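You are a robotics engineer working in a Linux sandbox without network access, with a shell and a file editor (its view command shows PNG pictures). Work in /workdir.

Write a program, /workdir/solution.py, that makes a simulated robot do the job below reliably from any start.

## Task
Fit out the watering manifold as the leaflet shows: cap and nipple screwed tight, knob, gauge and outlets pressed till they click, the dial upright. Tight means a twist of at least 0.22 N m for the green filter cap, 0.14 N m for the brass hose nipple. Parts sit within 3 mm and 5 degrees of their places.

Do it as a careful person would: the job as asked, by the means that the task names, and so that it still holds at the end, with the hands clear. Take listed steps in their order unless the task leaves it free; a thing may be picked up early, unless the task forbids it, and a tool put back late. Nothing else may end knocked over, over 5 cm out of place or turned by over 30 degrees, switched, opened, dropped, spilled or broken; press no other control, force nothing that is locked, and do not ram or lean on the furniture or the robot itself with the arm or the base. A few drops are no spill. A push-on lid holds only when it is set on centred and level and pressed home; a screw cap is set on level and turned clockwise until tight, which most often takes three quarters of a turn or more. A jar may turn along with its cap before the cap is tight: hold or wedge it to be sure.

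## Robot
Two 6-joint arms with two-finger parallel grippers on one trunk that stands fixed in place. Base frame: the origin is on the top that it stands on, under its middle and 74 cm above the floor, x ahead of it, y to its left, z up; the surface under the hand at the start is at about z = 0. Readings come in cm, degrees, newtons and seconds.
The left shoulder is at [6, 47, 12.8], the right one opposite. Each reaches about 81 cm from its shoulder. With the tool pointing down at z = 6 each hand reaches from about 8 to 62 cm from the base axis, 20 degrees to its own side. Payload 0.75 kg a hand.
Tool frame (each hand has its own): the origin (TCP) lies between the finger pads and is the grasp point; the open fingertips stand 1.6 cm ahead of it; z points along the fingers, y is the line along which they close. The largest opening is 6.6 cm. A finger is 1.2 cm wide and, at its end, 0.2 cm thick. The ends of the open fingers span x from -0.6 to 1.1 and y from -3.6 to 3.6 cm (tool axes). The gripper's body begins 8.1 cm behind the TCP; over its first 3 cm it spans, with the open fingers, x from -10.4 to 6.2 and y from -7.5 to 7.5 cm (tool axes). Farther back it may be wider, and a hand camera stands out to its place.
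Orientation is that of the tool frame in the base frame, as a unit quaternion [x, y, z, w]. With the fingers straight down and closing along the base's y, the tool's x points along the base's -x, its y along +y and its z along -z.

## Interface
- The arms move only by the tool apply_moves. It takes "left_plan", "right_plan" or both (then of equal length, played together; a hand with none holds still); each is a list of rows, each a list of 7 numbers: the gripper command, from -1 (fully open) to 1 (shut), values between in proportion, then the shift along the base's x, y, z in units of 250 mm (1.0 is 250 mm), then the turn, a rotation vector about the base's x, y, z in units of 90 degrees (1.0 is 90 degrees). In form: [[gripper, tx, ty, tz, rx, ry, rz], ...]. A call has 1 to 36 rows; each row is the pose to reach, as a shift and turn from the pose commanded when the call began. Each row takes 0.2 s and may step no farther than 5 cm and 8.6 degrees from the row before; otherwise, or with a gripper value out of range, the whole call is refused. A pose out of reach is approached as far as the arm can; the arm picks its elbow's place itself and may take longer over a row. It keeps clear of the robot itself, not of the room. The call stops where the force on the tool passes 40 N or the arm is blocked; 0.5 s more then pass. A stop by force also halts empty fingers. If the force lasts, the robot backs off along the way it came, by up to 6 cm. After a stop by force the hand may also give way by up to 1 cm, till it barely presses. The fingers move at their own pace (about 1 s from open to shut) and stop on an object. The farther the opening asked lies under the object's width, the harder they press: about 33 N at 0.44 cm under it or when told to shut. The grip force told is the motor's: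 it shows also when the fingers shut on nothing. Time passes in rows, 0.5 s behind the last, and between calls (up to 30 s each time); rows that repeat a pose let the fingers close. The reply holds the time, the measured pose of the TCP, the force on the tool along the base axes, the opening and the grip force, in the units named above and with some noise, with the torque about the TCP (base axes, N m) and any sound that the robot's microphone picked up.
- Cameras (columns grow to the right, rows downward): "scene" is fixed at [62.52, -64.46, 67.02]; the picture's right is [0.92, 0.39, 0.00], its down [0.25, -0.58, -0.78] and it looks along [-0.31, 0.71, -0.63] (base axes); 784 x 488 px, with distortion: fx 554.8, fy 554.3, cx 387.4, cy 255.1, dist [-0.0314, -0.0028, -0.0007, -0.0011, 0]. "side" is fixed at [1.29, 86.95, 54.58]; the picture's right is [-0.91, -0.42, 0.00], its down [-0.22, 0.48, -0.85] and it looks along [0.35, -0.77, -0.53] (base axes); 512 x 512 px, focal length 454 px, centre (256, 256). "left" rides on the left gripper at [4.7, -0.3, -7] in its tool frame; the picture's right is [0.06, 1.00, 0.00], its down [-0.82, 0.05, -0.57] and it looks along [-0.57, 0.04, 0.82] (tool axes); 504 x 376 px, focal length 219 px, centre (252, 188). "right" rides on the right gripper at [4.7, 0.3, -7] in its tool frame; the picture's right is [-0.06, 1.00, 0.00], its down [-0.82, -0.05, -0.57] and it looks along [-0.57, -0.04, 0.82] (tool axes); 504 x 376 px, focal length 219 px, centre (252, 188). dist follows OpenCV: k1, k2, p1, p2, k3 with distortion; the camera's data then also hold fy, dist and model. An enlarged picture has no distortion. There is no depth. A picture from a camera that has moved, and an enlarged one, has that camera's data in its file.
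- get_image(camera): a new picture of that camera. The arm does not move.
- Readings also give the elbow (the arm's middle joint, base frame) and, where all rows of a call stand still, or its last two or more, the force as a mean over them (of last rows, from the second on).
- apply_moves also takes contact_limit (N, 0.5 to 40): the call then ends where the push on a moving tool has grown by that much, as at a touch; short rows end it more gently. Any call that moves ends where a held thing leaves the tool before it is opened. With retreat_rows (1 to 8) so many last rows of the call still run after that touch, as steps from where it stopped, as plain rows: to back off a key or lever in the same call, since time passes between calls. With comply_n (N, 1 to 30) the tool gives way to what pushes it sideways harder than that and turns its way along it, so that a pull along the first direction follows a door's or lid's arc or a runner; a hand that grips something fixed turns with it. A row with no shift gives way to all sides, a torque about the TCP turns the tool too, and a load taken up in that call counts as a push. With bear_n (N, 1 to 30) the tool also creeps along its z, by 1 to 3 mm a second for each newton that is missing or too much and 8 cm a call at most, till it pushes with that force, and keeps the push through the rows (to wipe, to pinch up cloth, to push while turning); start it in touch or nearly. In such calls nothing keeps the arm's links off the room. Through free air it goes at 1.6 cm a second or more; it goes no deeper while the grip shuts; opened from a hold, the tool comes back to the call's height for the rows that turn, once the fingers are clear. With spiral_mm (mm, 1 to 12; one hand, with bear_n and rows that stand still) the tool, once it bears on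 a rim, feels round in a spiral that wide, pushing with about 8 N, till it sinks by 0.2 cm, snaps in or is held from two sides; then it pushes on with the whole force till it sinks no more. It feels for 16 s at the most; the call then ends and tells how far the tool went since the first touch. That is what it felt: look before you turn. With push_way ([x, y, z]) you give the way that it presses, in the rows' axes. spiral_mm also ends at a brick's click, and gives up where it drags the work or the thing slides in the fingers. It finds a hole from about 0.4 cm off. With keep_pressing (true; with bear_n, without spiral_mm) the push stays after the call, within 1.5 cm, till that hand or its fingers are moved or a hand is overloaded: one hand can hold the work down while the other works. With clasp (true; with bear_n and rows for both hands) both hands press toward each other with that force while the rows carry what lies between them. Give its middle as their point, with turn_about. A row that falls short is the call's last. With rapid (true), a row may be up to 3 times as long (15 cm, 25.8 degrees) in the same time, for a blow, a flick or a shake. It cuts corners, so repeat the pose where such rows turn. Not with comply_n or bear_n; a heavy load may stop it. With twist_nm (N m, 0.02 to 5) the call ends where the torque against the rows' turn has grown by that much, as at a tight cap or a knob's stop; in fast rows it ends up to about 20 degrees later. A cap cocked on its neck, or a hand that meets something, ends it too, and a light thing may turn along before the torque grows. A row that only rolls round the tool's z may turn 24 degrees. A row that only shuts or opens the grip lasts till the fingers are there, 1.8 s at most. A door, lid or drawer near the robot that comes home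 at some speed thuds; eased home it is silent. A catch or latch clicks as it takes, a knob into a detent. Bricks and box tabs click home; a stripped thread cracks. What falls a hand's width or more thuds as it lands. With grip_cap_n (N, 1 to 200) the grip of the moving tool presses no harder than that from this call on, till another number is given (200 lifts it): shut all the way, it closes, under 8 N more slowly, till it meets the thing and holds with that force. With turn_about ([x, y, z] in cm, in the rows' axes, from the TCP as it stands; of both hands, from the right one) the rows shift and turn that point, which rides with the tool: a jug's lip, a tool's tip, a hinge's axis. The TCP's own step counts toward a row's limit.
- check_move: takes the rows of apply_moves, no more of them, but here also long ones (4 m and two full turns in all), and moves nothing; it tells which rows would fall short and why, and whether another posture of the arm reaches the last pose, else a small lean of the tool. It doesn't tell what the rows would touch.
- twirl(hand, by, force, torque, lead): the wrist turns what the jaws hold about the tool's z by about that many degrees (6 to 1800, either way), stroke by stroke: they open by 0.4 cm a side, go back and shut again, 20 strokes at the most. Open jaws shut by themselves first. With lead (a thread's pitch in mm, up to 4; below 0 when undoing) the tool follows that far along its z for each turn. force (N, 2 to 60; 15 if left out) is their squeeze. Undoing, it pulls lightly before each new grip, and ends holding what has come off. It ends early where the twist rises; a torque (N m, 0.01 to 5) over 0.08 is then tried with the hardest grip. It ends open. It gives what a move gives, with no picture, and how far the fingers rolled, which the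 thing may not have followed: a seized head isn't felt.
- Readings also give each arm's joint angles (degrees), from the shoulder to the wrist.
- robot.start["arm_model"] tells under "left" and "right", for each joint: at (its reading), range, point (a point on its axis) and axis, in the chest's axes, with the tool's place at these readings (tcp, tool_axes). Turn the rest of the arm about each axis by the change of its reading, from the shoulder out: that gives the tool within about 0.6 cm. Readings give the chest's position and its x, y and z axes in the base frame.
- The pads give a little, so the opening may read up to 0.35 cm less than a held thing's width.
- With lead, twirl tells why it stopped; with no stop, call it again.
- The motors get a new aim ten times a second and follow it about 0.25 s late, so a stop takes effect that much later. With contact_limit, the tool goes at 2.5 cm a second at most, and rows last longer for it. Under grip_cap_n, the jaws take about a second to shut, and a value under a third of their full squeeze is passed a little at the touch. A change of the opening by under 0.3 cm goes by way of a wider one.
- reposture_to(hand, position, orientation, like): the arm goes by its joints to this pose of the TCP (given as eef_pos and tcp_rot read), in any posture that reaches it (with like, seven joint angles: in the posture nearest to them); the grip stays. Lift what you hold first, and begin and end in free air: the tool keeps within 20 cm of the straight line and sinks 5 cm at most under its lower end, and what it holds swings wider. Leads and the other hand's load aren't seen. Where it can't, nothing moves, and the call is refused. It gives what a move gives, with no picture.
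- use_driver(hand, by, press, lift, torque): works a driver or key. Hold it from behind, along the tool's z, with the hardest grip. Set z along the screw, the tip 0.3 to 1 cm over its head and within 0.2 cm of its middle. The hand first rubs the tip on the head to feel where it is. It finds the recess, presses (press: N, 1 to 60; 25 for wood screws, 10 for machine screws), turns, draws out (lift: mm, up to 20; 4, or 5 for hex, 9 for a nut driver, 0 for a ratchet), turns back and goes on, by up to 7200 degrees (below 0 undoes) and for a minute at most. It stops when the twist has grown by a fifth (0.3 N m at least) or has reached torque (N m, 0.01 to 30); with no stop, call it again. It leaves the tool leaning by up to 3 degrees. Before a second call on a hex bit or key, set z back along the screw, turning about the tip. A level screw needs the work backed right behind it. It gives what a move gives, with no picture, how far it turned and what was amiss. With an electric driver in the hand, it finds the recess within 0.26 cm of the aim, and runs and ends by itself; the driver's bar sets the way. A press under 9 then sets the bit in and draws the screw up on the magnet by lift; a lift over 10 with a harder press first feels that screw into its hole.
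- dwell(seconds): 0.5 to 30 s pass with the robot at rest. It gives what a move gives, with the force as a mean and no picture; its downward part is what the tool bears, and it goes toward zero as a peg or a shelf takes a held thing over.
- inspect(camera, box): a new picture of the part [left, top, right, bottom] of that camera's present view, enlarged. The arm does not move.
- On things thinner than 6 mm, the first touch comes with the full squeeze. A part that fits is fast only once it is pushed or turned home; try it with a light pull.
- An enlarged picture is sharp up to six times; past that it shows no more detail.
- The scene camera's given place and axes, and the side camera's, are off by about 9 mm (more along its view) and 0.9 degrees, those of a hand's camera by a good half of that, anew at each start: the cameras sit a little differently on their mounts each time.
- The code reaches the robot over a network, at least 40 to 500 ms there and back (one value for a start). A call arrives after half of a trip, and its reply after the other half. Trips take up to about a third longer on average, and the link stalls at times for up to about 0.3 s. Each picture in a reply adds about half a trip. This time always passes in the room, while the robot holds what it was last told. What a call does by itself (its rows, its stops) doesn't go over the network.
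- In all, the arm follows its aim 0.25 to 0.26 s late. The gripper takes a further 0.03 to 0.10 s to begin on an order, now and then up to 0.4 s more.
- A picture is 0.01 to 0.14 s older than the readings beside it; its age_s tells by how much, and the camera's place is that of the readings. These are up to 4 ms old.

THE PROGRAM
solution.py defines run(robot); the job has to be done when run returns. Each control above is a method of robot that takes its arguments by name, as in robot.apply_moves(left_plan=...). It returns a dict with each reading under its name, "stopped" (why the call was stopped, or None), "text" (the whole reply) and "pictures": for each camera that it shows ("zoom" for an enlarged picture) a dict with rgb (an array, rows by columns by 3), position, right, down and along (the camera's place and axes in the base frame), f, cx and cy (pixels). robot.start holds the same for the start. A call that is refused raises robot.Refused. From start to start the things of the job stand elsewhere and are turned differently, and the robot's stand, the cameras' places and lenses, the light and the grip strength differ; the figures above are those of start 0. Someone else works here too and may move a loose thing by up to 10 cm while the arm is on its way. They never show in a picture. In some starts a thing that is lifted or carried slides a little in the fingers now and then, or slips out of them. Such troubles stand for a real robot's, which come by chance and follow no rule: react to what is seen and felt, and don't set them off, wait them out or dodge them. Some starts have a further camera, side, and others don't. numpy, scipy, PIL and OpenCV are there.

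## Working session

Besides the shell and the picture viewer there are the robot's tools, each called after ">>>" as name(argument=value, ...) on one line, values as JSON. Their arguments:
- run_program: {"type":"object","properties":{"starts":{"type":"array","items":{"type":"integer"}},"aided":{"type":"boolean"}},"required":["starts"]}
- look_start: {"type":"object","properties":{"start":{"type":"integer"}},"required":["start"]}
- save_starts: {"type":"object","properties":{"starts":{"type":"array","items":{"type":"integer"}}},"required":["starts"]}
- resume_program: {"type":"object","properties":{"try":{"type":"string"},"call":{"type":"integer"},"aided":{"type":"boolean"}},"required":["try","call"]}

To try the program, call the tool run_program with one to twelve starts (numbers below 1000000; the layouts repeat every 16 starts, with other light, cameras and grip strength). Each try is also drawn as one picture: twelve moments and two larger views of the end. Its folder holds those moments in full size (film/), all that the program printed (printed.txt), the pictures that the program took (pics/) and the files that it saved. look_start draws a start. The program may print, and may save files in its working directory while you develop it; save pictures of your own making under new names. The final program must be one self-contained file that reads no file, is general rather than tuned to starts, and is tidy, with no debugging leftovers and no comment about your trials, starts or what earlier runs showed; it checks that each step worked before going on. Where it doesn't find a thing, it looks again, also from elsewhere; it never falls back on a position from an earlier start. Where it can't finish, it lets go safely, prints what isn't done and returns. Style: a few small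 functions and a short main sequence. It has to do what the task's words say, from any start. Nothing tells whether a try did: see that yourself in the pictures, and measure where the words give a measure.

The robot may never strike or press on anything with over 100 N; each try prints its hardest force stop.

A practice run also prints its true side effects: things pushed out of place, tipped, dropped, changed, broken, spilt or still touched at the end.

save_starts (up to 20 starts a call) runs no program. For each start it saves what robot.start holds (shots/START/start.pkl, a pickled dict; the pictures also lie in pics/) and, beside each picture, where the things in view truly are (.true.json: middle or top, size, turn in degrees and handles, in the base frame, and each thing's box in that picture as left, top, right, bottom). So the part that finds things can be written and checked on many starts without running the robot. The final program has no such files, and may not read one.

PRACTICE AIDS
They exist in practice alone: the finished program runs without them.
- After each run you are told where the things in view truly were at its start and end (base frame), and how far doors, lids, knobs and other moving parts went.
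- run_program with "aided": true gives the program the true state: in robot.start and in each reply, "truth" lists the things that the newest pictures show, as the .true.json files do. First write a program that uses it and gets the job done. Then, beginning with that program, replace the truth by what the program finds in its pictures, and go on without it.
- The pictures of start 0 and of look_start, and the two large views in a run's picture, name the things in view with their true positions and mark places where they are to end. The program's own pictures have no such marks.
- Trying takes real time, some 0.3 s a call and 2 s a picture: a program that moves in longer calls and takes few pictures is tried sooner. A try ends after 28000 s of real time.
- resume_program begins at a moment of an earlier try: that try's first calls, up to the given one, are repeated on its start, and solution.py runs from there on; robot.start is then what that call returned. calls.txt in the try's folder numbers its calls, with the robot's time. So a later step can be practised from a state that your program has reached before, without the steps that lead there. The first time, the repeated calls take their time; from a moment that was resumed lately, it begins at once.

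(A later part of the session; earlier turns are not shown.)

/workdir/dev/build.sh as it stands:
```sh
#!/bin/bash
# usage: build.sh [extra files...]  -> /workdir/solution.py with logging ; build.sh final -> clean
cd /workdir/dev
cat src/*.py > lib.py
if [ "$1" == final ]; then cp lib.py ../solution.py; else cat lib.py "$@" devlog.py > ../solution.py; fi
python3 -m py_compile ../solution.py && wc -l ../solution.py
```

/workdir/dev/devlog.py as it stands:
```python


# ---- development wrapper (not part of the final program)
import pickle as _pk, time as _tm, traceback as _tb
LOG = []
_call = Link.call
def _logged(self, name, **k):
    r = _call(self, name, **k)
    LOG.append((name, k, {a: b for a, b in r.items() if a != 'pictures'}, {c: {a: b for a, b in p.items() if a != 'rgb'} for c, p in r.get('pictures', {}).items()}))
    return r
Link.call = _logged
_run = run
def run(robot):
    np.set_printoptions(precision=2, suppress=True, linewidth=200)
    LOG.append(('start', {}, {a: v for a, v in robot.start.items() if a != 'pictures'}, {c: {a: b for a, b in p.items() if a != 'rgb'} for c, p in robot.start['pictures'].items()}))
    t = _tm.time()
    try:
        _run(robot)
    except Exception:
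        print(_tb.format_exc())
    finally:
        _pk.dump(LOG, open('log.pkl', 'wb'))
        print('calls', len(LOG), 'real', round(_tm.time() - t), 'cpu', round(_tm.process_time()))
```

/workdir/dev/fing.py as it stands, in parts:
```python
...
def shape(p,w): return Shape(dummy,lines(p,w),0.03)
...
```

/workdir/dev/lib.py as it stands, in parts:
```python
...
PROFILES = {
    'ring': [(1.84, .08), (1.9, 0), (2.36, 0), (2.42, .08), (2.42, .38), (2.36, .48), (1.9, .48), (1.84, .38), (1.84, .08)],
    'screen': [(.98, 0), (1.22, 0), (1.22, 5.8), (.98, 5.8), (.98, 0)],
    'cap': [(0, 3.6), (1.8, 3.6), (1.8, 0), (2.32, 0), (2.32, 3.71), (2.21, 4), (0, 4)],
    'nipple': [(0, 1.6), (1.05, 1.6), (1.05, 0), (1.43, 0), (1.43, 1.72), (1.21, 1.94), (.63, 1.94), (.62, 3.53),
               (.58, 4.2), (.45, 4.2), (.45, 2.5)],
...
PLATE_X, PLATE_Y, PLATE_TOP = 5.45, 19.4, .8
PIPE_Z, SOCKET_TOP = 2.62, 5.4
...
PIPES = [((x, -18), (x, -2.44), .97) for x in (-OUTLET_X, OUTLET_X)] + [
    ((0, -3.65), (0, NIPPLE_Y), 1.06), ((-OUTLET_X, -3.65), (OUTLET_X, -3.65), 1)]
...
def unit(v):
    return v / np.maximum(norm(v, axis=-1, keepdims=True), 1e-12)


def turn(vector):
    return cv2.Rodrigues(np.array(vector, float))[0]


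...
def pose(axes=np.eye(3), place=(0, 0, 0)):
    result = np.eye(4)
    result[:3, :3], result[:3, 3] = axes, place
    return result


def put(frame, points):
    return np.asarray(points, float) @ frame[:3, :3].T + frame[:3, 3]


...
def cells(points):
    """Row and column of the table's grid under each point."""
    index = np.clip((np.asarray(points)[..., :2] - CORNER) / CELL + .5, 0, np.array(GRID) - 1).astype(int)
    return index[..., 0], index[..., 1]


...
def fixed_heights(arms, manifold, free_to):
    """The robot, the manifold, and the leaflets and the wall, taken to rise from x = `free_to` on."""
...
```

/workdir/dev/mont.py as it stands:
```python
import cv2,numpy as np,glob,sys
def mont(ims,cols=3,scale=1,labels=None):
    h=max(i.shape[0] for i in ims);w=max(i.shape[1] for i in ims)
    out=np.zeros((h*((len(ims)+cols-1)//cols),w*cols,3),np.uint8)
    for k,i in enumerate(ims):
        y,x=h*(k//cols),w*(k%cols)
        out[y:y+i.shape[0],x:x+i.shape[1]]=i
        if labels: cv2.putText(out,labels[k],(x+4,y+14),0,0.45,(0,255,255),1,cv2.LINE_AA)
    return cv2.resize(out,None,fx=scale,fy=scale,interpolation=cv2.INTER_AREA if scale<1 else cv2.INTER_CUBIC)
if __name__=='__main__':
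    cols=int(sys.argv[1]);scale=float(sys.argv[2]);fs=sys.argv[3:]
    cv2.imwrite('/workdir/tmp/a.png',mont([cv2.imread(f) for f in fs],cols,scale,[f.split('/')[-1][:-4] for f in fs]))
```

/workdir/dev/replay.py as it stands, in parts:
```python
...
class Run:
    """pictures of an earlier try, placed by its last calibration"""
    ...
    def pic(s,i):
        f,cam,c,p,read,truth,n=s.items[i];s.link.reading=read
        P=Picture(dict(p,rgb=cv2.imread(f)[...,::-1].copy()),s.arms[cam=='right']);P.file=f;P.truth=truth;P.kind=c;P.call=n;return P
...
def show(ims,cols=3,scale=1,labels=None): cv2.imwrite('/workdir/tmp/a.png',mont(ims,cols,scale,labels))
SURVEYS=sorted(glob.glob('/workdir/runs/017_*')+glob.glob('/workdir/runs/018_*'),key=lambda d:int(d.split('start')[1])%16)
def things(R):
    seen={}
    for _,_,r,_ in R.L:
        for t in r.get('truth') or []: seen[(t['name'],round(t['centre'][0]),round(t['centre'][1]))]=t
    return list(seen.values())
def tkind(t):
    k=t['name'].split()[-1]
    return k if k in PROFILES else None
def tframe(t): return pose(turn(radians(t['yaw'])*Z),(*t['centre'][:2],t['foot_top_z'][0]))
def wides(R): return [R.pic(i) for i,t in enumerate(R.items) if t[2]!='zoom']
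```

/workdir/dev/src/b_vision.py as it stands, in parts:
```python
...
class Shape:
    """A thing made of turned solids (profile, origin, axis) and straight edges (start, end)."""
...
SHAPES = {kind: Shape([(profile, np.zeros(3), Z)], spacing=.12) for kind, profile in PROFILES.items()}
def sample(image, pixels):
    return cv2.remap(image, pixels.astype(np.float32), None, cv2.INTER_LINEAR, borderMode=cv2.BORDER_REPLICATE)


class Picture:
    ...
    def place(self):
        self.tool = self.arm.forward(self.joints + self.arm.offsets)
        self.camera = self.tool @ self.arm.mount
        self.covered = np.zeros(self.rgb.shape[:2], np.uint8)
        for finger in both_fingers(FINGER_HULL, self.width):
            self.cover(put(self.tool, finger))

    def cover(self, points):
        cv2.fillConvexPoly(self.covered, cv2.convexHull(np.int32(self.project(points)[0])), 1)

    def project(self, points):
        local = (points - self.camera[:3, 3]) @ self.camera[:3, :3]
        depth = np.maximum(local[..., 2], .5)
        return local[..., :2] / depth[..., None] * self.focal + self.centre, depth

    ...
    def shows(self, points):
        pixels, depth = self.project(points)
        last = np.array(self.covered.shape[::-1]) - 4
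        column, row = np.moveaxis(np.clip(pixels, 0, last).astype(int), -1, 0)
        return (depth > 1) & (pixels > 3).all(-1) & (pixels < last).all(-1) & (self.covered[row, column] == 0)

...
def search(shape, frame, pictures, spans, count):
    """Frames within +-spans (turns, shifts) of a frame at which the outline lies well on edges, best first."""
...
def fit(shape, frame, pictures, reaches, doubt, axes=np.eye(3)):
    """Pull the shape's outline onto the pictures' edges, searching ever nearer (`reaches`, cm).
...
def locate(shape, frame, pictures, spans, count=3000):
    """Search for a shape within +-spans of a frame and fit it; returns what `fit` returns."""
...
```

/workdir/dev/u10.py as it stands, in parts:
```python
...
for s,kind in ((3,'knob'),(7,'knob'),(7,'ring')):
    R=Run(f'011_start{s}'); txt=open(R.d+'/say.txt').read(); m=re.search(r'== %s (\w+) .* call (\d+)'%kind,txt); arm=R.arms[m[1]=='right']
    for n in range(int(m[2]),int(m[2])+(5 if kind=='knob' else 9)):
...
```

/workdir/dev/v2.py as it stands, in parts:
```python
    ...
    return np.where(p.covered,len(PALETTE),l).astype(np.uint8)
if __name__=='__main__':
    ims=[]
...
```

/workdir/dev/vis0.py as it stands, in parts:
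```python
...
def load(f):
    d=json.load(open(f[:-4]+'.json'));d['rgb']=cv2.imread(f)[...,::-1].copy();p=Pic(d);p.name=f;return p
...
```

```bash
cd /workdir/dev; cat > v3.py <<'E'
from replay import *
D=[]
for d in SURVEYS[::3]:
    R=Run(d); T=things(R); P=wides(R)
    t=[t for t in T if t['name']=='manifold leaflet'][0]
    D.append(([P[i] for i in (0,1,8,9,15,16,23,24)],pose(turn(radians(t['yaw']+90)*Z),(t['centre'][0]-9.4,t['centre'][1],0))))
for z0,tx,tz in product((0,.3),(15,15.3,15.8,16.2,16.6),(25.5,26,26.5)):
    c=[(0,-21,z0),(0,21,z0),(tx,21,tz),(tx,-21,tz)]
    S=Shape([],[(c[i-1],c[i]) for i in range(4)],.5)
    print(z0,tx,tz,np.mean([fit(S,W,ps,(1.5,1.2,1,.7,.4,.2),(1e-3,1e-3,.1,3,3,1e-3))[1] for ps,W in D]).round(2),end=' | ')
E
python3 v3.py
```

```text
0 15 25.5 0.48 | 0 15 26 0.5 | 0 15 26.5 0.55 | 0 15.3 25.5 0.48 | 0 15.3 26 0.49 | 0 15.3 26.5 0.53 | 0 15.8 25.5 0.48 | 0 15.8 26 0.49 | 0 15.8 26.5 0.53 | 0 16.2 25.5 0.47 | 0 16.2 26 0.47 | 0 16.2 26.5 0.51 | 0 16.6 25.5 0.48 | 0 16.6 26 0.46 | 0 16.6 26.5 0.5 | 0.3 15 25.5 0.49 | 0.3 15 26 0.52 | 0.3 15 26.5 0.57 | 0.3 15.3 25.5 0.49 | 0.3 15.3 26 0.51 | 0.3 15.3 26.5 0.57 | 0.3 15.8 25.5 0.49 | 0.3 15.8 26 0.51 | 0.3 15.8 26.5 0.58 | 0.3 16.2 25.5 0.51 | 0.3 16.2 26 0.51 | 0.3 16.2 26.5 0.56 | 0.3 16.6 25.5 0.5 | 0.3 16.6 26 0.49 | 0.3 16.6 26.5 0.56 | 
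```

```bash
cd /workdir/dev; cat > src/h_survey.py <<'E'
# ---------------------------------------------------------------- finding the parts

# Each colour's hue (degrees) and the contrast with its surroundings that counts as clear; white and dark have no hue.
COLOURS = {'red': (0, .4), 'orange': (-40, .2), 'yellow': (-82, .35), 'green': (-148, .2), 'blue': (125, .2),
           'white': (None, .12), 'dark': (None, -.25), 'wood': (-55, .15)}
COLOUR_OF = {'dripper': 'red', 'ring': 'orange', 'screen': 'yellow', 'nipple': 'yellow', 'cap': 'green', 'mister': 'blue',
             'gauge': 'white', 'plug': 'white', 'knob': 'dark'}
LEVELS = np.arange(.4, 6.5, .7)
VOXELS = np.stack(np.meshgrid(np.arange(0, 68, .5), np.arange(-64, 64, .5), LEVELS, indexing='ij'), -1, dtype=np.float32)


def colour_maps(picture, table_tone, window=41):
    """For each pixel and colour, from 0 to 1, how clearly it has that colour and stands out from what is around."""
    mix = np.float32([[1 / 3, 1, 0], [1 / 3, -1, -1], [1 / 3, 0, 1]])
    own = (picture.tone - table_tone) @ mix - np.float32([0, .08, .09])
    around = (np.log(cv2.medianBlur(picture.rgb, window).astype(np.float32) + 20) - table_tone) @ mix - np.float32([0, .08, .09])
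    hue, strength = np.arctan2(own[..., 2], own[..., 1]), np.hypot(own[..., 1], own[..., 2])
    maps = []
    for name, (degrees, clear) in COLOURS.items():
        if degrees is None:
            maps.append((own - around)[..., 0] / clear * (strength < .13))
        else:
            way = np.float32([0, np.cos(radians(degrees)), np.sin(radians(degrees))])
            maps.append((own - around * (name != 'wood')) @ way / clear * (np.cos(hue - radians(degrees)) > .9) * (strength > clear))
    return np.clip(np.dstack(maps) * 2 - 1, 0, 1)


def colour_votes(pictures, tones, fixtures):
    """For each voxel and colour, the share of the views that see that colour there."""
    points = VOXELS.reshape(-1, 3)
    votes, views = np.zeros((len(points), len(COLOURS)), np.float32), np.full(len(points), .3, np.float32)
    for picture in pictures:
        picture.place()
        for hull in fixtures:
            picture.cover(hull)
        offsets = points - np.float32(picture.camera[:3, 3])
        distance = norm(offsets, axis=1)
        seen = np.nonzero((distance < 60) & (-offsets[:, 2] > .4 * distance))[0]
        seen = seen[picture.shows(points[seen])]
        column, row = np.int32(picture.project(points[seen])[0] + .5).T
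        weight = np.minimum(35 / distance[seen], 1) ** 3
        votes[seen] += colour_maps(picture, tones[picture.arm])[row, column] * weight[:, None]
        views[seen] += weight
        picture.place()
    return dict(zip(COLOURS, (votes / views[:, None]).T.reshape(-1, *VOXELS.shape[:3])))


def likely_places(kind, votes):
    """Where the votes suggest a part of a kind, likeliest first: (score, middle of its coloured body)."""
    radius = np.max(PROFILES[kind], axis=0)[0]
    reach = np.hypot(*np.mgrid[-6:7, -6:7]) / 2
    stencil = np.float32((reach <= radius) & (reach >= (kind == 'ring') * 1.8))
    rim = np.float32((abs(reach - radius - .9) < .5) | (reach < (kind == 'ring') * 1.2))
    score = cv2.filter2D(votes ** 2, -1, stencil / stencil.sum() - .5 * rim / rim.sum())
    top = score.max(2)
    peaks = np.argwhere((top == cv2.dilate(top, np.ones((7, 7)))) & (top > .05))
    places = []
    for i, j in peaks:
        near = np.s_[max(i - 5, 0):i + 6, max(j - 5, 0):j + 6]
        weights = np.maximum(score[near] - .6 * top[i, j], 0)[..., None]
        places.append((top[i, j], (VOXELS[near] * weights).sum((0, 1, 2)) / weights.sum()))
    return sorted(places, key=lambda item: -item[0])


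def manifold_hulls(manifold):
    """Point sets whose convex hulls make up the manifold's pipework."""
    ring = np.array([(np.cos(a), np.sin(a), 0) for a in np.arange(8) * np.pi / 4])
    hulls = [np.vstack([ring * (profile[i][0] + .1) + (*at, z) for z in (PLATE_TOP, profile[i][1] + .1)])
             for profile, at in UPRIGHTS for i in (1, 3)]
    for start, end, radius in PIPES:
        across = ring @ np.array([np.cross(unit(np.r_[np.subtract(end, start), 0]), Z), Z, Z]) * (radius + .1)
        hulls.append(np.vstack([across + (*at, PIPE_Z) for at in (start, end)]))
    return [put(manifold, hull) for hull in hulls]


def table_tone(pictures):
    spots = VOXELS[24:90:3, 40:220:3, 0].reshape(-1, 3)
    return np.median(np.vstack([sample(p.tone, p.project(spots)[0][None])[0][p.shows(spots)] for p in pictures]), axis=0)


E
./build.sh final; cat > v4.py <<'E'
from replay import *
import sys
for d in SURVEYS:
    R=Run(d); T=things(R); P=wides(R); t0=time.time()
    tones={a:table_tone([p for p in P if p.arm is a]) for a in R.arms}
    V=colour_votes(P,tones,manifold_hulls(R.cal.manifold))
    pickle.dump({k:v.astype(np.float16) for k,v in V.items()},open(f'/workdir/tmp/votes_{d[-7:]}.pkl','wb'))
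    out=[]
    free=fixed_heights(R.arms,None,99)
    lf=[t for t in T if t['name']=='manifold leaflet'][0]['centre']
    for k in COLOUR_OF:
        C=[c for c in likely_places(k,V[COLOUR_OF[k]]) if free[cells(c[1])]<.5 and not (c[1][0]>lf[0]-9.5 and (abs(c[1][1]-lf[1])<21 or c[1][1]<-43))]
        tt=[np.array(t['centre']) for t in T if tkind(t)==k]
        s=''
        for t in tt:
            e=[norm(c[1][:2]-t[:2]) for c in C]; i=int(np.argmin(e)) if e else -1
            s+=' #%d:%.2f'%(i,C[i][0]) if e and e[i]<2 else ' MISS'
        f=[c[0] for c in C if min(norm(c[1][:2]-t[:2]) for t in tt)>2]
        out.append(k[:3]+s+(' (%.2f)'%f[0] if f else ''))
    print(d[-2:],' '.join(out),round(time.time()-t0,1),flush=True)
E
python3 v4.py
```

```text
853 ../solution.py
32 dri #2:0.78 #1:0.87 #0:0.88 (0.06) rin #0:0.89 (0.30) scr #0:0.74 (0.72) nip #0:0.70 (0.68) cap #0:0.53 mis #2:0.51 #0:0.67 #1:0.63 gau #0:0.59 (0.55) plu #3:0.78 #0:0.85 (0.80) kno #0:0.44 (0.27) 5.2
33 dri #1:0.85 #2:0.84 #0:0.86 rin #0:0.90 (0.28) scr #1:0.72 (0.85) nip #0:0.81 (0.63) cap #0:0.35 mis #1:0.49 #0:0.53 #2:0.48 gau #0:0.67 (0.62) plu #2:0.82 #0:0.94 (0.85) kno #0:0.53 (0.19) 5.3
34 dri #0:0.91 #2:0.74 #1:0.90 rin #0:0.67 (0.29) scr #1:0.79 (0.82) nip #0:0.79 (0.71) cap #0:0.46 mis #2:0.43 #0:0.63 #1:0.58 gau #0:0.67 (0.58) plu #0:0.84 #2:0.81 (0.82) kno #0:0.62 (0.32) 4.3
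35 dri #0:0.90 #1:0.88 #2:0.87 (0.09) rin #30:0.16 (0.28) scr #1:0.65 (0.91) nip #0:0.87 (0.59) cap #0:0.42 mis #2:0.51 #0:0.63 #1:0.62 gau #1:0.60 (0.60) plu #5:0.72 #6:0.71 (0.76) kno #0:0.39 (0.24) 4.4
20 dri #0:0.85 #2:0.79 #1:0.82 (0.06) rin #0:0.68 (0.29) scr #0:0.74 (0.64) nip #1:0.59 (0.69) cap #0:0.39 mis #1:0.55 #0:0.55 #2:0.51 (0.05) gau #2:0.54 (0.57) plu #6:0.71 #1:0.73 (0.79) kno #2:0.23 (0.30) 4.3
37 dri #1:0.81 #0:0.90 #2:0.75 rin #0:0.89 (0.31) scr #0:0.83 (0.67) nip #1:0.64 (0.74) cap #0:0.38 mis #2:0.50 #0:0.67 #1:0.59 gau #0:0.60 (0.58) plu #1:0.80 #0:0.87 (0.80) kno #0:0.50 (0.39) 4.5
38 dri #0:0.94 #2:0.85 #1:0.87 (0.09) rin #0:0.86 (0.27) scr #1:0.72 (0.86) nip #0:0.81 (0.64) cap #0:0.34 mis #1:0.48 #2:0.45 #0:0.58 gau #0:0.63 (0.57) plu #0:0.94 #5:0.74 (0.75) kno #0:0.48 (0.29) 4.6
39 dri #1:0.76 #2:0.72 #0:0.85 rin #0:0.73 (0.30) scr #1:0.74 (0.83) nip #0:0.80 (0.67) cap #0:0.44 mis #2:0.41 #0:0.55 #1:0.51 gau #0:0.63 (0.61) plu #0:0.84 #3:0.75 (0.78) kno #0:0.55 (0.21) 5.3
40 dri #1:0.81 #2:0.76 #0:0.92 rin #14:0.16 (0.26) scr #1:0.73 (0.74) nip #0:0.70 (0.66) cap #0:0.38 mis #2:0.36 #0:0.53 #1:0.50 gau #0:0.74 (0.56) plu #0:0.84 #2:0.80 (0.83) kno #0:0.54 (0.18) 5.6
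41 dri #2:0.80 #0:0.91 #1:0.86 (0.05) rin #0:0.76 (0.29) scr #0:0.80 (0.74) nip #1:0.70 (0.73) cap #0:0.61 mis #1:0.59 #0:0.64 #2:0.58 gau #2:0.53 (0.64) plu #11:0.68 #0:0.80 (0.78) kno #0:0.59 (0.22) 5.3
42 dri #0:0.89 #1:0.83 #2:0.78 rin #0:0.90 (0.31) scr #0:0.74 (0.66) nip #1:0.66 (0.69) cap #0:0.41 mis #2:0.40 #0:0.53 #1:0.50 gau #0:0.67 (0.61) plu #4:0.76 #2:0.77 (0.81) kno #0:0.54 (0.24) 5.9
27 dri #0:0.90 #1:0.84 #2:0.60 rin #0:0.41 (0.26) scr #1:0.75 (0.83) nip #0:0.79 (0.70) cap #0:0.35 (0.29) mis #0:0.64 #2:0.60 #1:0.60 gau #1:0.52 (0.63) plu #11:0.59 #8:0.64 (0.84) kno #2:0.43 (0.46) 6.1
28 dri #2:0.88 #1:0.88 #0:0.94 (0.07) rin #0:0.71 (0.30) scr #1:0.80 (0.82) nip #0:0.78 (0.74) cap #0:0.42 mis #0:0.58 #2:0.56 #1:0.57 gau #0:0.66 (0.62) plu #0:0.90 #1:0.78 (0.77) kno #0:0.37 (0.31) 5.6
29 dri #2:0.84 #1:0.85 #0:0.87 rin #0:0.91 (0.29) scr #0:0.72 (0.63) nip #1:0.58 (0.64) cap #0:0.36 mis #2:0.48 #1:0.68 #0:0.71 (0.08) gau #0:0.65 (0.64) plu #0:0.88 #2:0.81 (0.83) kno #0:0.53 (0.25) 6.6
46 dri #0:0.90 #2:0.84 #1:0.90 (0.08) rin #0:0.85 (0.28) scr #1:0.71 (0.74) nip #0:0.73 (0.67) cap #0:0.41 mis #0:0.61 #2:0.54 #1:0.56 gau #0:0.69 (0.61) plu #0:0.83 #2:0.80 (0.81) kno #0:0.54 (0.34) 6.3
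15 dri #1:0.81 #2:0.78 #0:0.83 rin #0:0.78 (0.34) scr #0:0.82 (0.76) nip #1:0.70 (0.71) cap #0:0.43 mis #2:0.50 #0:0.57 #1:0.50 gau #0:0.69 (0.59) plu #1:0.80 #26:0.53 (0.81) kno #0:0.32 (0.26) 5.0
```

```bash
cd /workdir/dev; cat > v5.py <<'E'
from replay import *
ims=[]
for s in ('35','40','15','27'):
    V=pickle.load(open(f'/workdir/tmp/votes_start{s}.pkl','rb'))
    for a in (V['white'][...,3],V['orange'][...,0],V['dark'][...,3],V['wood'][...,2]):
        ims.append(cv2.applyColorMap(np.uint8(np.float32(a)[::-1,::-1]*255),cv2.COLORMAP_INFERNO))
show(ims,4,1.9)
E
python3 v5.py
```

```text
(no output)
```

View /workdir/tmp/a.png

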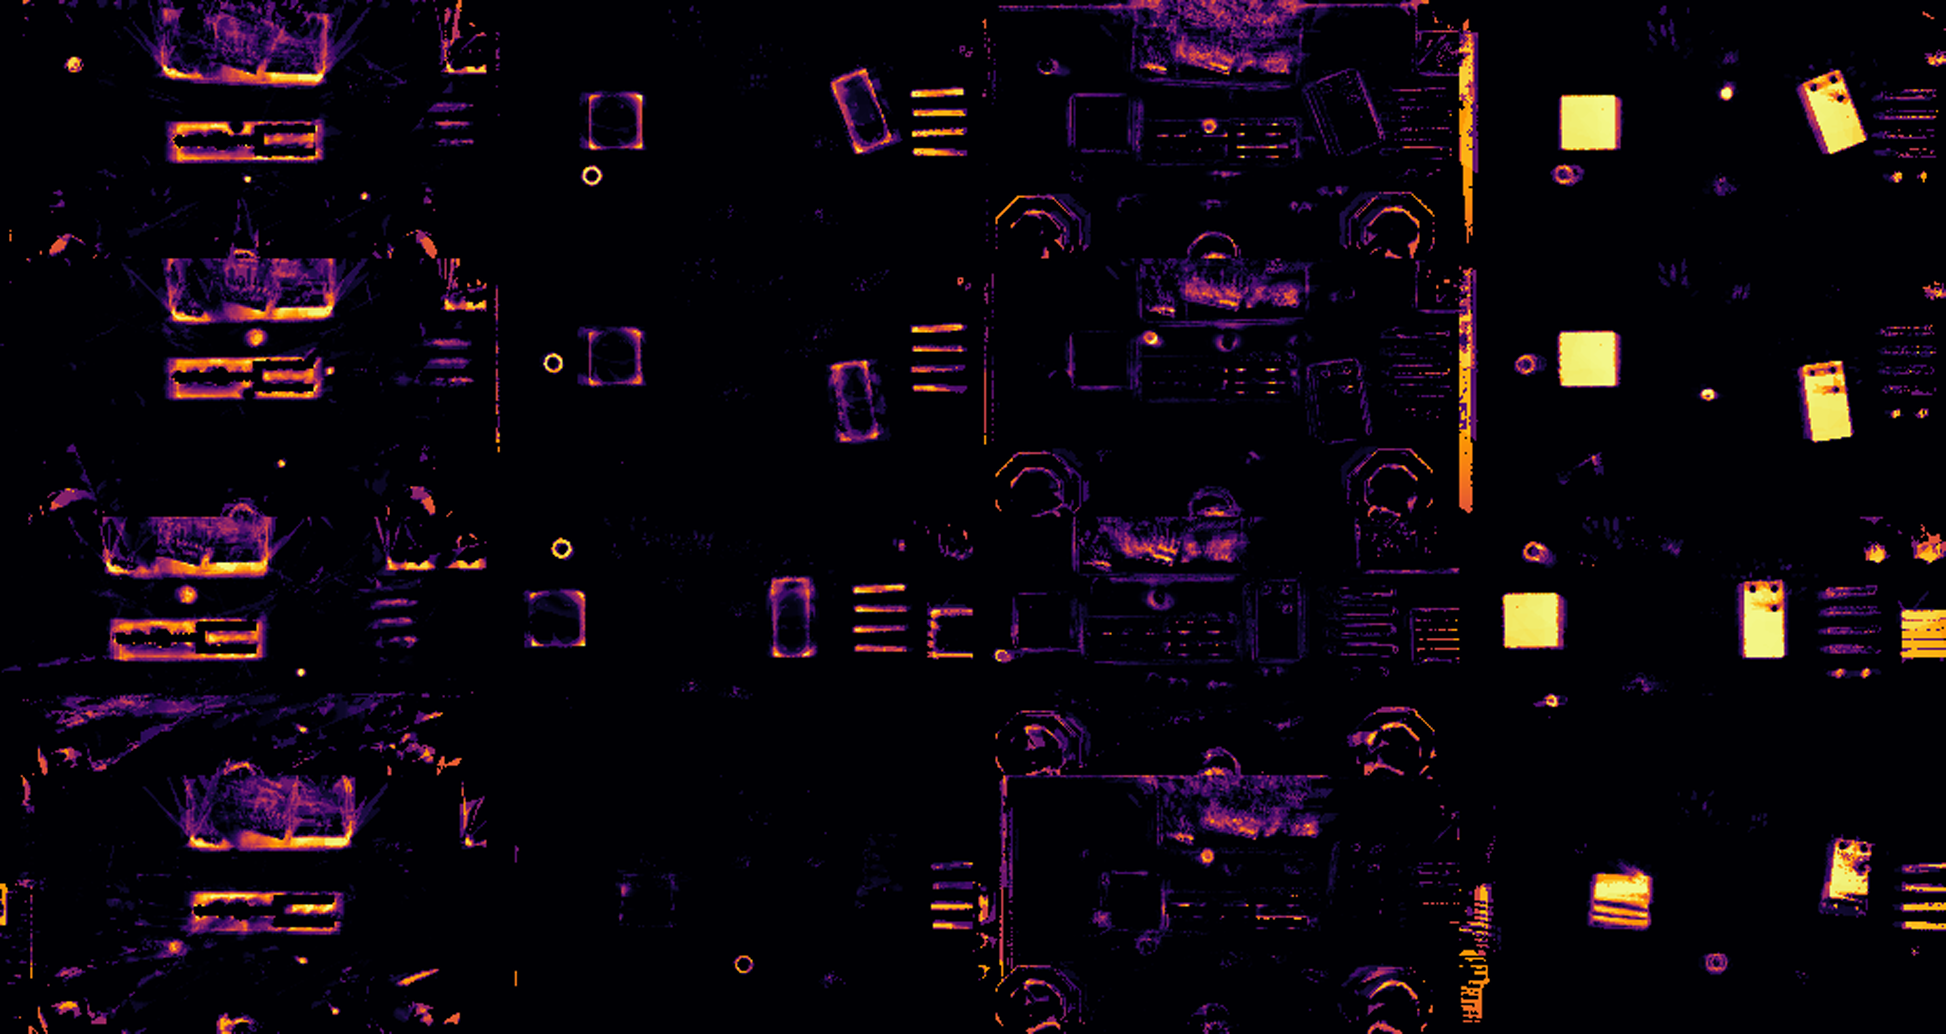

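```bash
cd /workdir/dev; cat > v6.py <<'E'
from replay import *
import sys
def best_views(P,place,n=5):
    o=[(norm(place-p.camera[:3,3]),i) for i,p in enumerate(P) if p.shows(place+np.array([(2,2,0),(-2,2,0),(2,-2,0),(-2,-2,0),(0,0,2)])).all() and unit(p.camera[:3,3]-place)[2]>.5]
    return [P[i] for _,i in sorted(o)[:n]]
if __name__=='__main__':
  for d in SURVEYS:
    R=Run(d); T=things(R); P=wides(R); t0=time.time()
    V={k:np.float32(v) for k,v in pickle.load(open(f'/workdir/tmp/votes_{d[-7:]}.pkl','rb')).items()}
    out=[]
    free=fixed_heights(R.arms,None,99)
    lf=[t for t in T if t['name']=='manifold leaflet'][0]['centre']
    for k in COLOUR_OF:
        C=[c for c in likely_places(k,V[COLOUR_OF[k]]) if free[cells(c[1])]<.5 and not (c[1][0]>lf[0]-9.5 and (abs(c[1][1]-lf[1])<21 or c[1][1]<-43))]
        C=[c for i,c in enumerate(C) if c[0]>.3*C[0][0] and all(norm((c[1]-e[1])[:2])>1.5 for e in C[:i])][:30 if k=='plug' else 6]
        tt=[t for t in T if tkind(t)==k]; tr=[];fa=[]
        for sc,pl in C:
            ps=best_views(P,pl)
            F=[fit(SHAPES[k],pose(place=(*pl[:2],z)),ps,(.5,.35,.2,.15),(1e-3,)*3+(.5,.5,.15)) for z in (0,.8,1.8)]
            W,sh,H=max(F,key=lambda f:f[1])
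            t=min(tt,key=lambda t:norm(t['centre'][:2]-pl[:2]))
            if norm(t['centre'][:2]-pl[:2])<2: tr.append('%.2f%s'%(sh,'L' if t['tilt']>5 else '' if abs(W[2,3]-t['foot_top_z'][0])<.35 else '(z%.1f)'%(W[2,3]-t['foot_top_z'][0])))
            else: fa.append(sh)
        out.append(k[:3]+' '+' '.join(tr)+(' [%.2f]'%max(fa) if fa else ''))
    print(d[-2:],' '.join(out).replace('0.','.'),round(time.time()-t0,1),flush=True)
E
python3 v6.py
```

```text
32 dri .70 .68 .69 rin .76 [.31] scr .67(z.7) [.40] nip .59 [.37] cap .66 mis .66 .71 .68 gau .70 [.26] plu .89 .82 [.48] kno .45 [.33] 15.1
33 dri .72 .61 .62 rin .68 [.28] scr .51 [.29] nip .58 [.32] cap .76 mis .51 .53 .52 gau .62 [.28] plu .92 .73 [.42] kno .54 [.42] 13.4
34 dri .53 .54 .61 rin .72 [.29] scr .60 [.30] nip .41L [.31] cap .70 mis .50 .56 .48 gau .60 [.27] plu .67 .61 [.40] kno .82 [.30] 12.2
35 dri .62 .65 .61 rin .64 [.30] scr .60 [.31] nip .65 [.33] cap .73 mis .61 .54 .57 gau .69 [.30] plu .77 .71 [.43] kno .75 [.39] 11.7
20 dri .55 .63 .56 rin .55 [.27] scr .44 [.26] nip .36 [.34] cap .35 mis .49 .39(z1.1) .45 gau .50 [.28] plu .51 .55 [.44] kno .63 [.33] 13.8
37 dri .55 .63 .53 rin .62 [.22] scr .60 [.24] nip .47 [.31] cap .25L mis .50 .51 .44 gau .64 [.24] plu .70 .77 [.37] kno .47 [.28] 15.2
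38 dri .70 .62 .56 rin .60 [.22] scr .47(z.7) [.29] nip .47 [.31] cap .54 mis .53 .56 .54 gau .52 [.28] plu .91 .78 [.43] kno .57 [.34] 12.7
39 dri .61 .44(z.8) .68 rin .49 [.25] scr .60(z.6) [.31] nip .53 [.27] cap .53 mis .45 .53 .51 gau .43 [.25] plu .66 .60 [.40] kno .49(z.6) [.37] 10.9
40 dri .66 .63 .53 rin .60 [.28] scr .46(z.6) [.25] nip .55 [.31] cap .59 mis .54 .49 .59 gau .58 [.25] plu .69 .61 [.38] kno .55 [.32] 11.0
41 dri .70 .71 .74 rin .73 [.25] scr .59 [.29] nip .59 [.36] cap .74 mis .69 .71 .72 gau .57 [.36] plu .78 .79 [.42] kno .55 [.39] 12.1
42 dri .60 .55 .57 rin .74 [.21] scr .51 [.26] nip .36L [.32] cap .68 mis .45 .46 .43 gau .61 [.22] plu .72 .68 [.34] kno .39 [.29] 10.9
27 dri .31L .67 .51 rin .51 [.30] scr .49 [.29] nip .57 [.31] cap .52 [.21] mis .51 .54 .56 gau .54 [.22] plu .57 .59 [.37] kno .59 [.31] 11.3
28 dri .62 .72 .71 rin .53 [.26] scr .45 [.25] nip .50 [.34] cap .66 mis .73 .71 .73 gau .56 [.20] plu .83 .64 [.40] kno .55 [.35] 15.3
29 dri .62 .60 .60 rin .61 [.22] scr .50 [.23] nip .59 [.30] cap .27L mis .50 .58 .52 gau .56 [.24] plu .77 .75 [.40] kno .59 [.31] 15.6
46 dri .72 .73 .71 rin .66 [.28] scr .58 [.29] nip .66 [.39] cap .62 mis .66 .65 .64 gau .62 [.27] plu .78 .71 [.38] kno .56 [.35] 16.5
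15 dri .64 .69 .50 rin .71 [.31] scr .52 [.35] nip .55 [.30] cap .65 mis .54 .57 .54 gau .62 [.26] plu .78 .70 [.43] kno .54 [.31] 17.4
```

```bash
cd /workdir
for s in 3 6 7 8 9 12; do sed -n '/== gauge/,/== plug/p' runs/011_start$s/say.txt | grep -v "^check\|^settle\|^$\|== plug" | cut -c1-190; done
```

```text
== gauge left 0.3 [ 0. 10.] call 138 268.1
measure gauge 0.94 [-0.94  0.34 -0.25] T[51.3, 43.9] tilt 0 yaw 161.0 z[0.0, 3.9]
measure gauge 0.9 [ 0.04  0.02 -0.03] T[51.3, 43.9] tilt 0 yaw 161.0 z[0.0, 3.9]
grip 3.82 32.9 T[51.4, 43.9] tilt 0 yaw 161.0 z[0.0, 3.9]
held 0.94 [-0.19 -0.28  0.03] [-0.    0.02  0.04] man 0.72 [-0.1  -0.02 -0.02] w 3.82 T[31.3, -0.8] tilt 0 yaw 90.0 z[7.4, 11.3]
held 0.92 [-0.06  0.09  0.01] [ 0.01  0.   -0.01] man 0.7 [-0.08 -0.02  0.01] w 3.82 T[31.3, -0.6] tilt 0 yaw 90.0 z[5.9, 9.8]
4 [0.13 0.02 0.44] t302 F[0.8, -1.65, 2.84] M[0.17, 0.03, 0.02] w3.82 [] T[31.5, -0.6] tilt 0 yaw 91.0 z[4.8, 8.7]
8 [ 0.12 -0.05 -0.15] t304 F[1.14, -1.77, 9.3] M[0.42, 0.11, -0.04] w3.82 ['heard: snap'] T[31.5, -0.6] tilt 0 yaw 91.0 z[4.2, 8.1]
t307 F[0.5, -0.7, -4.8] M[-0.15, -0.01, 0.01] w4.75 []
measure gauge 0.92 [ 0.02 -0.02 -0.08] T[31.5, -0.6] tilt 0 yaw 91.0 z[4.2, 8.1]
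== gauge left 1.2 [315.  20.] call 214 325.0
measure gauge 0.87 [ 0.46 -1.06 -0.33] T[49.9, 4.1] tilt 0 yaw -129.0 z[0.0, 3.9]
measure gauge 0.8 [-0.04  0.04 -0.02] T[49.9, 4.1] tilt 0 yaw -129.0 z[0.0, 3.9]
grip 3.84 32.8 T[50.0, 4.2] tilt 1 yaw -129.0 z[0.0, 3.9]
held 0.82 [ 0.21 -0.04 -0.08] [-0.09 -0.04  0.09] man 0.62 [-0.01  0.07 -0.11] w 3.84 T[36.4, -0.7] tilt 1 yaw 178.0 z[8.3, 12.3]
held 0.78 [ 0.07 -0.29 -0.03] [-0.04 -0.01  0.04] man 0.55 [-0.03  0.06 -0.07] w 3.81 T[36.6, -0.3] tilt 1 yaw 179.0 z[6.0, 10.0]
4 [-0.19 -0.25  0.79] t352 F[1.09, -2.12, 4.34] M[0.14, 0.11, -0.07] w3.81 [] T[36.5, -0.5] tilt 1 yaw 179.0 z[5.1, 9.1]
8 [-0.21 -0.31 -0.1 ] t354 F[1.15, -2.25, 7.05] M[0.32, 0.23, -0.12] w3.81 ['heard: snap'] T[36.5, -0.6] tilt 1 yaw 179.0 z[4.2, 8.1]
t356 F[-0.1, -0.5, -4.3] M[-0.21, -0.12, 0.05] w4.83 []
measure gauge 0.72 [ 0.09 -0.09 -0.2 ] T[36.5, -0.6] tilt 0 yaw 179.0 z[4.2, 8.1]
== gauge left 0.4 [ 0. 10.] call 147 241.8
measure gauge 0.93 [ 0.16 -0.38  0.47] T[47.9, 34.8] tilt 0 yaw 157.0 z[0.0, 3.9]
measure gauge 0.94 [ 0.03 -0.04  0.  ] T[47.9, 34.8] tilt 0 yaw 157.0 z[0.0, 3.9]
grip 3.85 32.9 T[48.0, 34.9] tilt 0 yaw 157.0 z[0.0, 3.9]
held 0.81 [-0.41 -0.29  0.07] [-0.12  0.03  0.06] man 0.62 [0.05 0.02 0.08] w 3.85 T[36.2, -1.1] tilt 1 yaw 75.0 z[7.3, 11.2]
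held 0.8 [-0.53 -0.11  0.09] [-0.02  0.04  0.04] man 0.55 [ 0.03 -0.01  0.08] w 3.85 T[36.3, -0.5] tilt 0 yaw 74.0 z[5.9, 9.8]
4 [ 0.21 -0.03  0.36] t272 F[4.51, -7.41, 1.06] M[0.24, 0.03, 0.01] w3.85 ['stops so far: 1, the hardest at 40 N'] T[36.5, -0.6] tilt 1 yaw 75.0 z[4.7, 8.6]
8 [ 0.27 -0.09 -0.15] t274 F[2.74, -4.53, 7.38] M[0.36, 0.32, 0.0] w3.85 ['heard: snap', 'stops so far: 1, the hardest at 40 N'] T[36.5, -0.6] tilt 0 yaw 75.0 z[4.2, 8.1]
t277 F[-3.1, 5.4, -3.0] M[-0.2, -0.12, -0.01] w4.74 ['stops so far: 1, the hardest at 40 N']
measure gauge 0.84 [-0.01 -0.07 -0.3 ] T[36.5, -0.6] tilt 0 yaw 75.0 z[4.2, 8.1]
== gauge right 0.5 [30. 10.] call 150 268.9
measure gauge 0.93 [0.27 0.36 0.16] T[46.0, -4.0] tilt 0 yaw -5.0 z[0.0, 3.9]
measure gauge 0.92 [-0.   -0.01  0.03] T[46.0, -4.0] tilt 0 yaw -5.0 z[0.0, 3.9]
grip 3.83 28.5 T[45.9, -4.1] tilt 0 yaw -5.0 z[0.0, 3.9]
held 0.94 [ 0.08 -0.17 -0.01] [-0.04 -0.02  0.05] man 0.78 [-0.02 -0.    0.02] w 3.83 T[36.4, -0.8] tilt 1 yaw 0.0 z[7.5, 11.5]
held 0.96 [ 0.03 -0.07 -0.  ] [-0.01 -0.    0.01] man 0.85 [-0.01 -0.02  0.04] w 3.83 T[36.4, -0.6] tilt 1 yaw 0.0 z[6.0, 9.9]
4 [0.12 0.05 0.46] t306 F[0.64, 0.67, 2.68] M[-0.11, 0.12, -0.05] w3.83 [] T[36.5, -0.6] tilt 0 yaw 0.0 z[4.8, 8.7]
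8 [ 0.14  0.06 -0.1 ] t308 F[1.55, 2.52, 8.56] M[-0.18, 0.32, -0.03] w3.83 ['heard: snap'] T[36.5, -0.6] tilt 0 yaw 0.0 z[4.2, 8.1]
t311 F[-0.3, -0.8, -4.0] M[0.11, -0.16, -0.01] w4.82 []
measure gauge 0.9 [-0.    0.05 -0.1 ] T[36.5, -0.6] tilt 0 yaw 0.0 z[4.2, 8.1]
== gauge left 0.4 [ 0. 10.] call 257 450.1
measure gauge 0.89 [ 0.1  -0.01  0.11] T[54.6, 30.0] tilt 0 yaw 17.0 z[0.0, 3.9]
measure gauge 0.88 [-0.02  0.01  0.13] T[54.6, 30.0] tilt 0 yaw 17.0 z[0.0, 3.9]
grip 0.0 21.8 T[54.6, 30.0] tilt 0 yaw 17.0 z[0.0, 3.9]
== gauge left 0.5 [345.  10.] call 199 368.4
measure gauge 0.86 [ 0.12  0.13 -0.29] T[43.1, 2.9] tilt 0 yaw 106.0 z[0.0, 3.9]
measure gauge 0.89 [-0.07 -0.06  0.32] T[43.1, 2.9] tilt 0 yaw 106.0 z[0.0, 3.9]
grip 3.84 23.8 T[43.1, 2.9] tilt 1 yaw 106.0 z[0.0, 3.9]
held 0.82 [ 0.65  0.39 -0.12] [-0.09  0.03  0.16] man 0.68 [-0.03 -0.02 -0.01] w 3.84 T[31.3, 4.6] tilt 0 yaw 46.0 z[8.0, 12.0]
held 0.86 [ 0.21  0.22 -0.04] [ 0.02 -0.01 -0.02] man 0.66 [-0.05 -0.04  0.01] w 3.84 T[31.4, 4.6] tilt 0 yaw 46.0 z[6.1, 10.0]
4 [ 0.1  -0.09  0.39] t399 F[0.53, -1.27, 3.09] M[0.16, 0.04, 0.01] w3.84 [] T[31.5, 4.5] tilt 1 yaw 46.0 z[4.8, 8.7]
8 [ 0.11 -0.16 -0.19] t401 F[0.52, -1.26, 8.95] M[0.29, 0.01, 0.0] w3.84 ['heard: snap'] T[31.5, 4.4] tilt 0 yaw 46.0 z[4.2, 8.1]
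t405 F[1.4, -2.7, -4.5] M[-0.18, -0.1, 0.0] w4.83 []
measure gauge 0.86 [ 0.03  0.   -0.2 ] T[31.5, 4.4] tilt 0 yaw 46.0 z[4.2, 8.1]
```

```bash
cd /workdir/dev; cat > v7.py <<'E'
from replay import *
import re
D=[]
for s in (3,6,7,8,9,12):
    R=Run(f'011_start{s}'); c=int(re.search(r'== gauge.*call (\d+)',open(R.d+'/say.txt').read()).group(1))
    idx=[i for i,t in enumerate(R.items) if t[6]>c][:6]
    for i in idx:
        p=R.pic(i); t=[t for t in p.truth or [] if t['name'].endswith('gauge')]
        if not t: continue
        W,sh,H=locate(SHAPES['gauge'],tframe(t[0]),[p],(.01,.01,.001,1.5,1.5,.5))
        if sh>.6: D.append((s,p,W,t[0]['yaw']))
ims=[]
g=np.mgrid[-2:2:160j,-2:2:160j]
for s,p,W,yaw in D:
    pts=put(W,np.dstack([-g[0],-g[1],0*g[0]+3.9]))
    ims.append(sample(p.rgb,p.project(pts)[0])[...,::-1])
show(ims,10,1.2,['%d %d'%(d[0],d[3]) for d in D])
for d in D: d[1].arm=None
pickle.dump(D,open('/workdir/tmp/dial.pkl','wb'))
E
python3 v7.py
```

```text
(no output)
```

View /workdir/tmp/a.png

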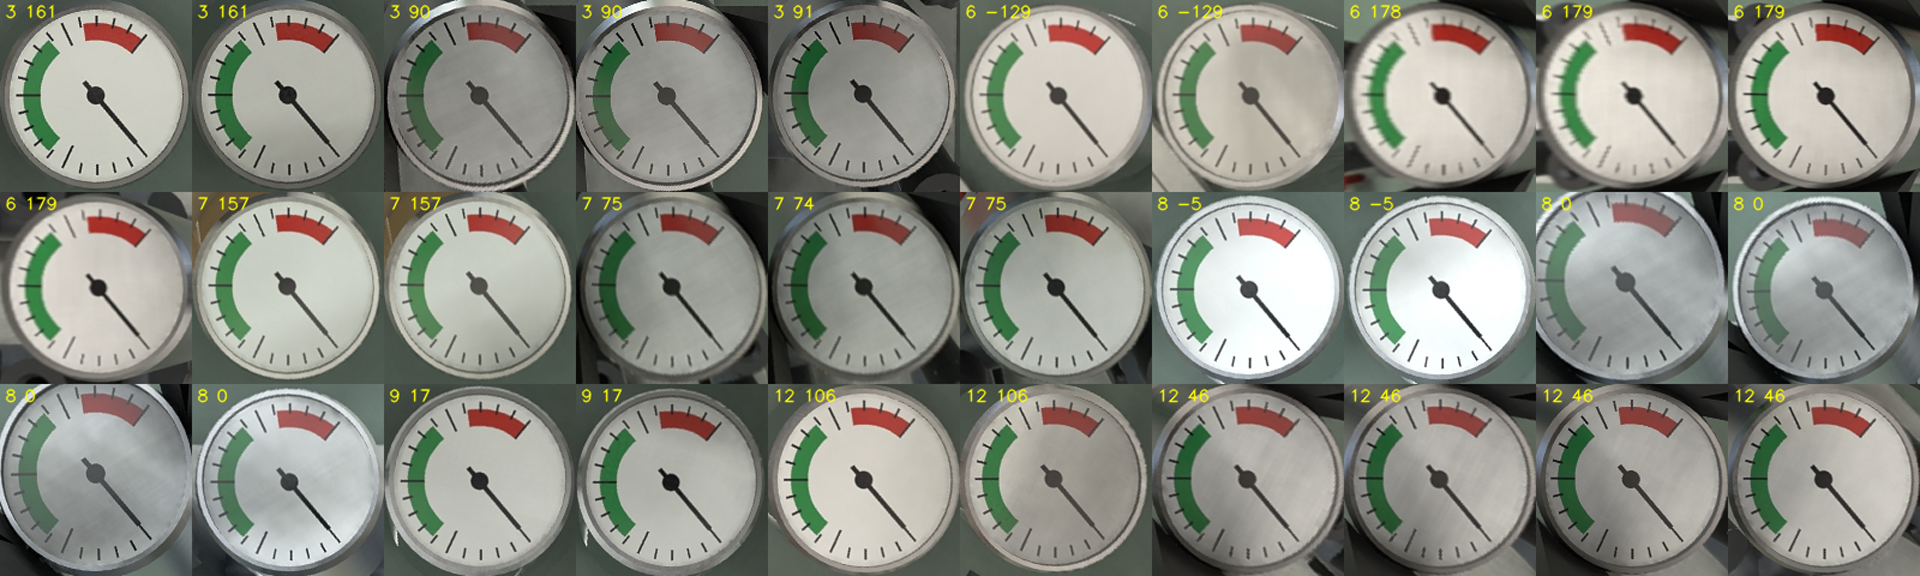

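```bash
cd /workdir/dev; cat > v8.py <<'E'
from replay import *
D=pickle.load(open('/workdir/tmp/dial.pkl','rb'))
face=np.array([(x,y,3.9) for x in np.arange(-1.8,1.81,.04) for y in np.arange(-1.8,1.81,.04) if np.hypot(x,y)<1.75])
o=[]
for s,p,W,yaw in D:
    tone=sample(p.tone,p.project(put(W,face))[0][None])[0]
    red=tone[:,0]-tone[:,1]; red-=np.median(red)
    G,Rr=face[red<.5*np.percentile(red,5)],face[red>.5*np.percentile(red,97.5)]
    v=G.mean(0)-Rr.mean(0)
    o.append((np.degrees(np.arctan2(v[1],v[0]))-90,norm(v),np.percentile(red,5),np.percentile(red,97.5)))
print(np.array(o).T)
E
python3 v8.py
```

```text
[[40.01 39.69 39.06 39.02 39.02 38.43 39.12 37.73 37.53 37.1  37.59 39.26 39.03 38.54 38.55 38.76 39.45 40.31 41.31 40.27 40.96 40.36 39.52 39.53 39.7  39.82 38.88 38.97 39.13 38.99]
 [ 1.97  1.97  1.95  1.97  1.92  1.95  1.95  1.99  2.    2.02  1.98  1.94  1.92  1.96  1.96  1.97  1.96  1.95  2.18  1.92  2.1   1.94  1.96  1.94  1.97  1.94  1.99  1.98  1.97  1.98]
 [-0.57 -0.6  -0.26 -0.28 -0.44 -0.41 -0.33 -0.46 -0.47 -0.64 -0.61 -0.43 -0.34 -0.53 -0.53 -0.52 -0.4  -0.35 -0.18 -0.18 -0.19 -0.29 -0.47 -0.58 -0.63 -0.44 -0.55 -0.55 -0.56 -0.56]
 [ 0.83  0.86  0.49  0.5   0.55  0.76  0.54  0.9   0.91  0.97  0.92  0.83  0.67  0.63  0.62  0.83  0.66  0.61  0.33  0.3   0.36  0.51  0.85  0.75  0.75  0.53  0.58  0.58  0.6   0.71]]
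```

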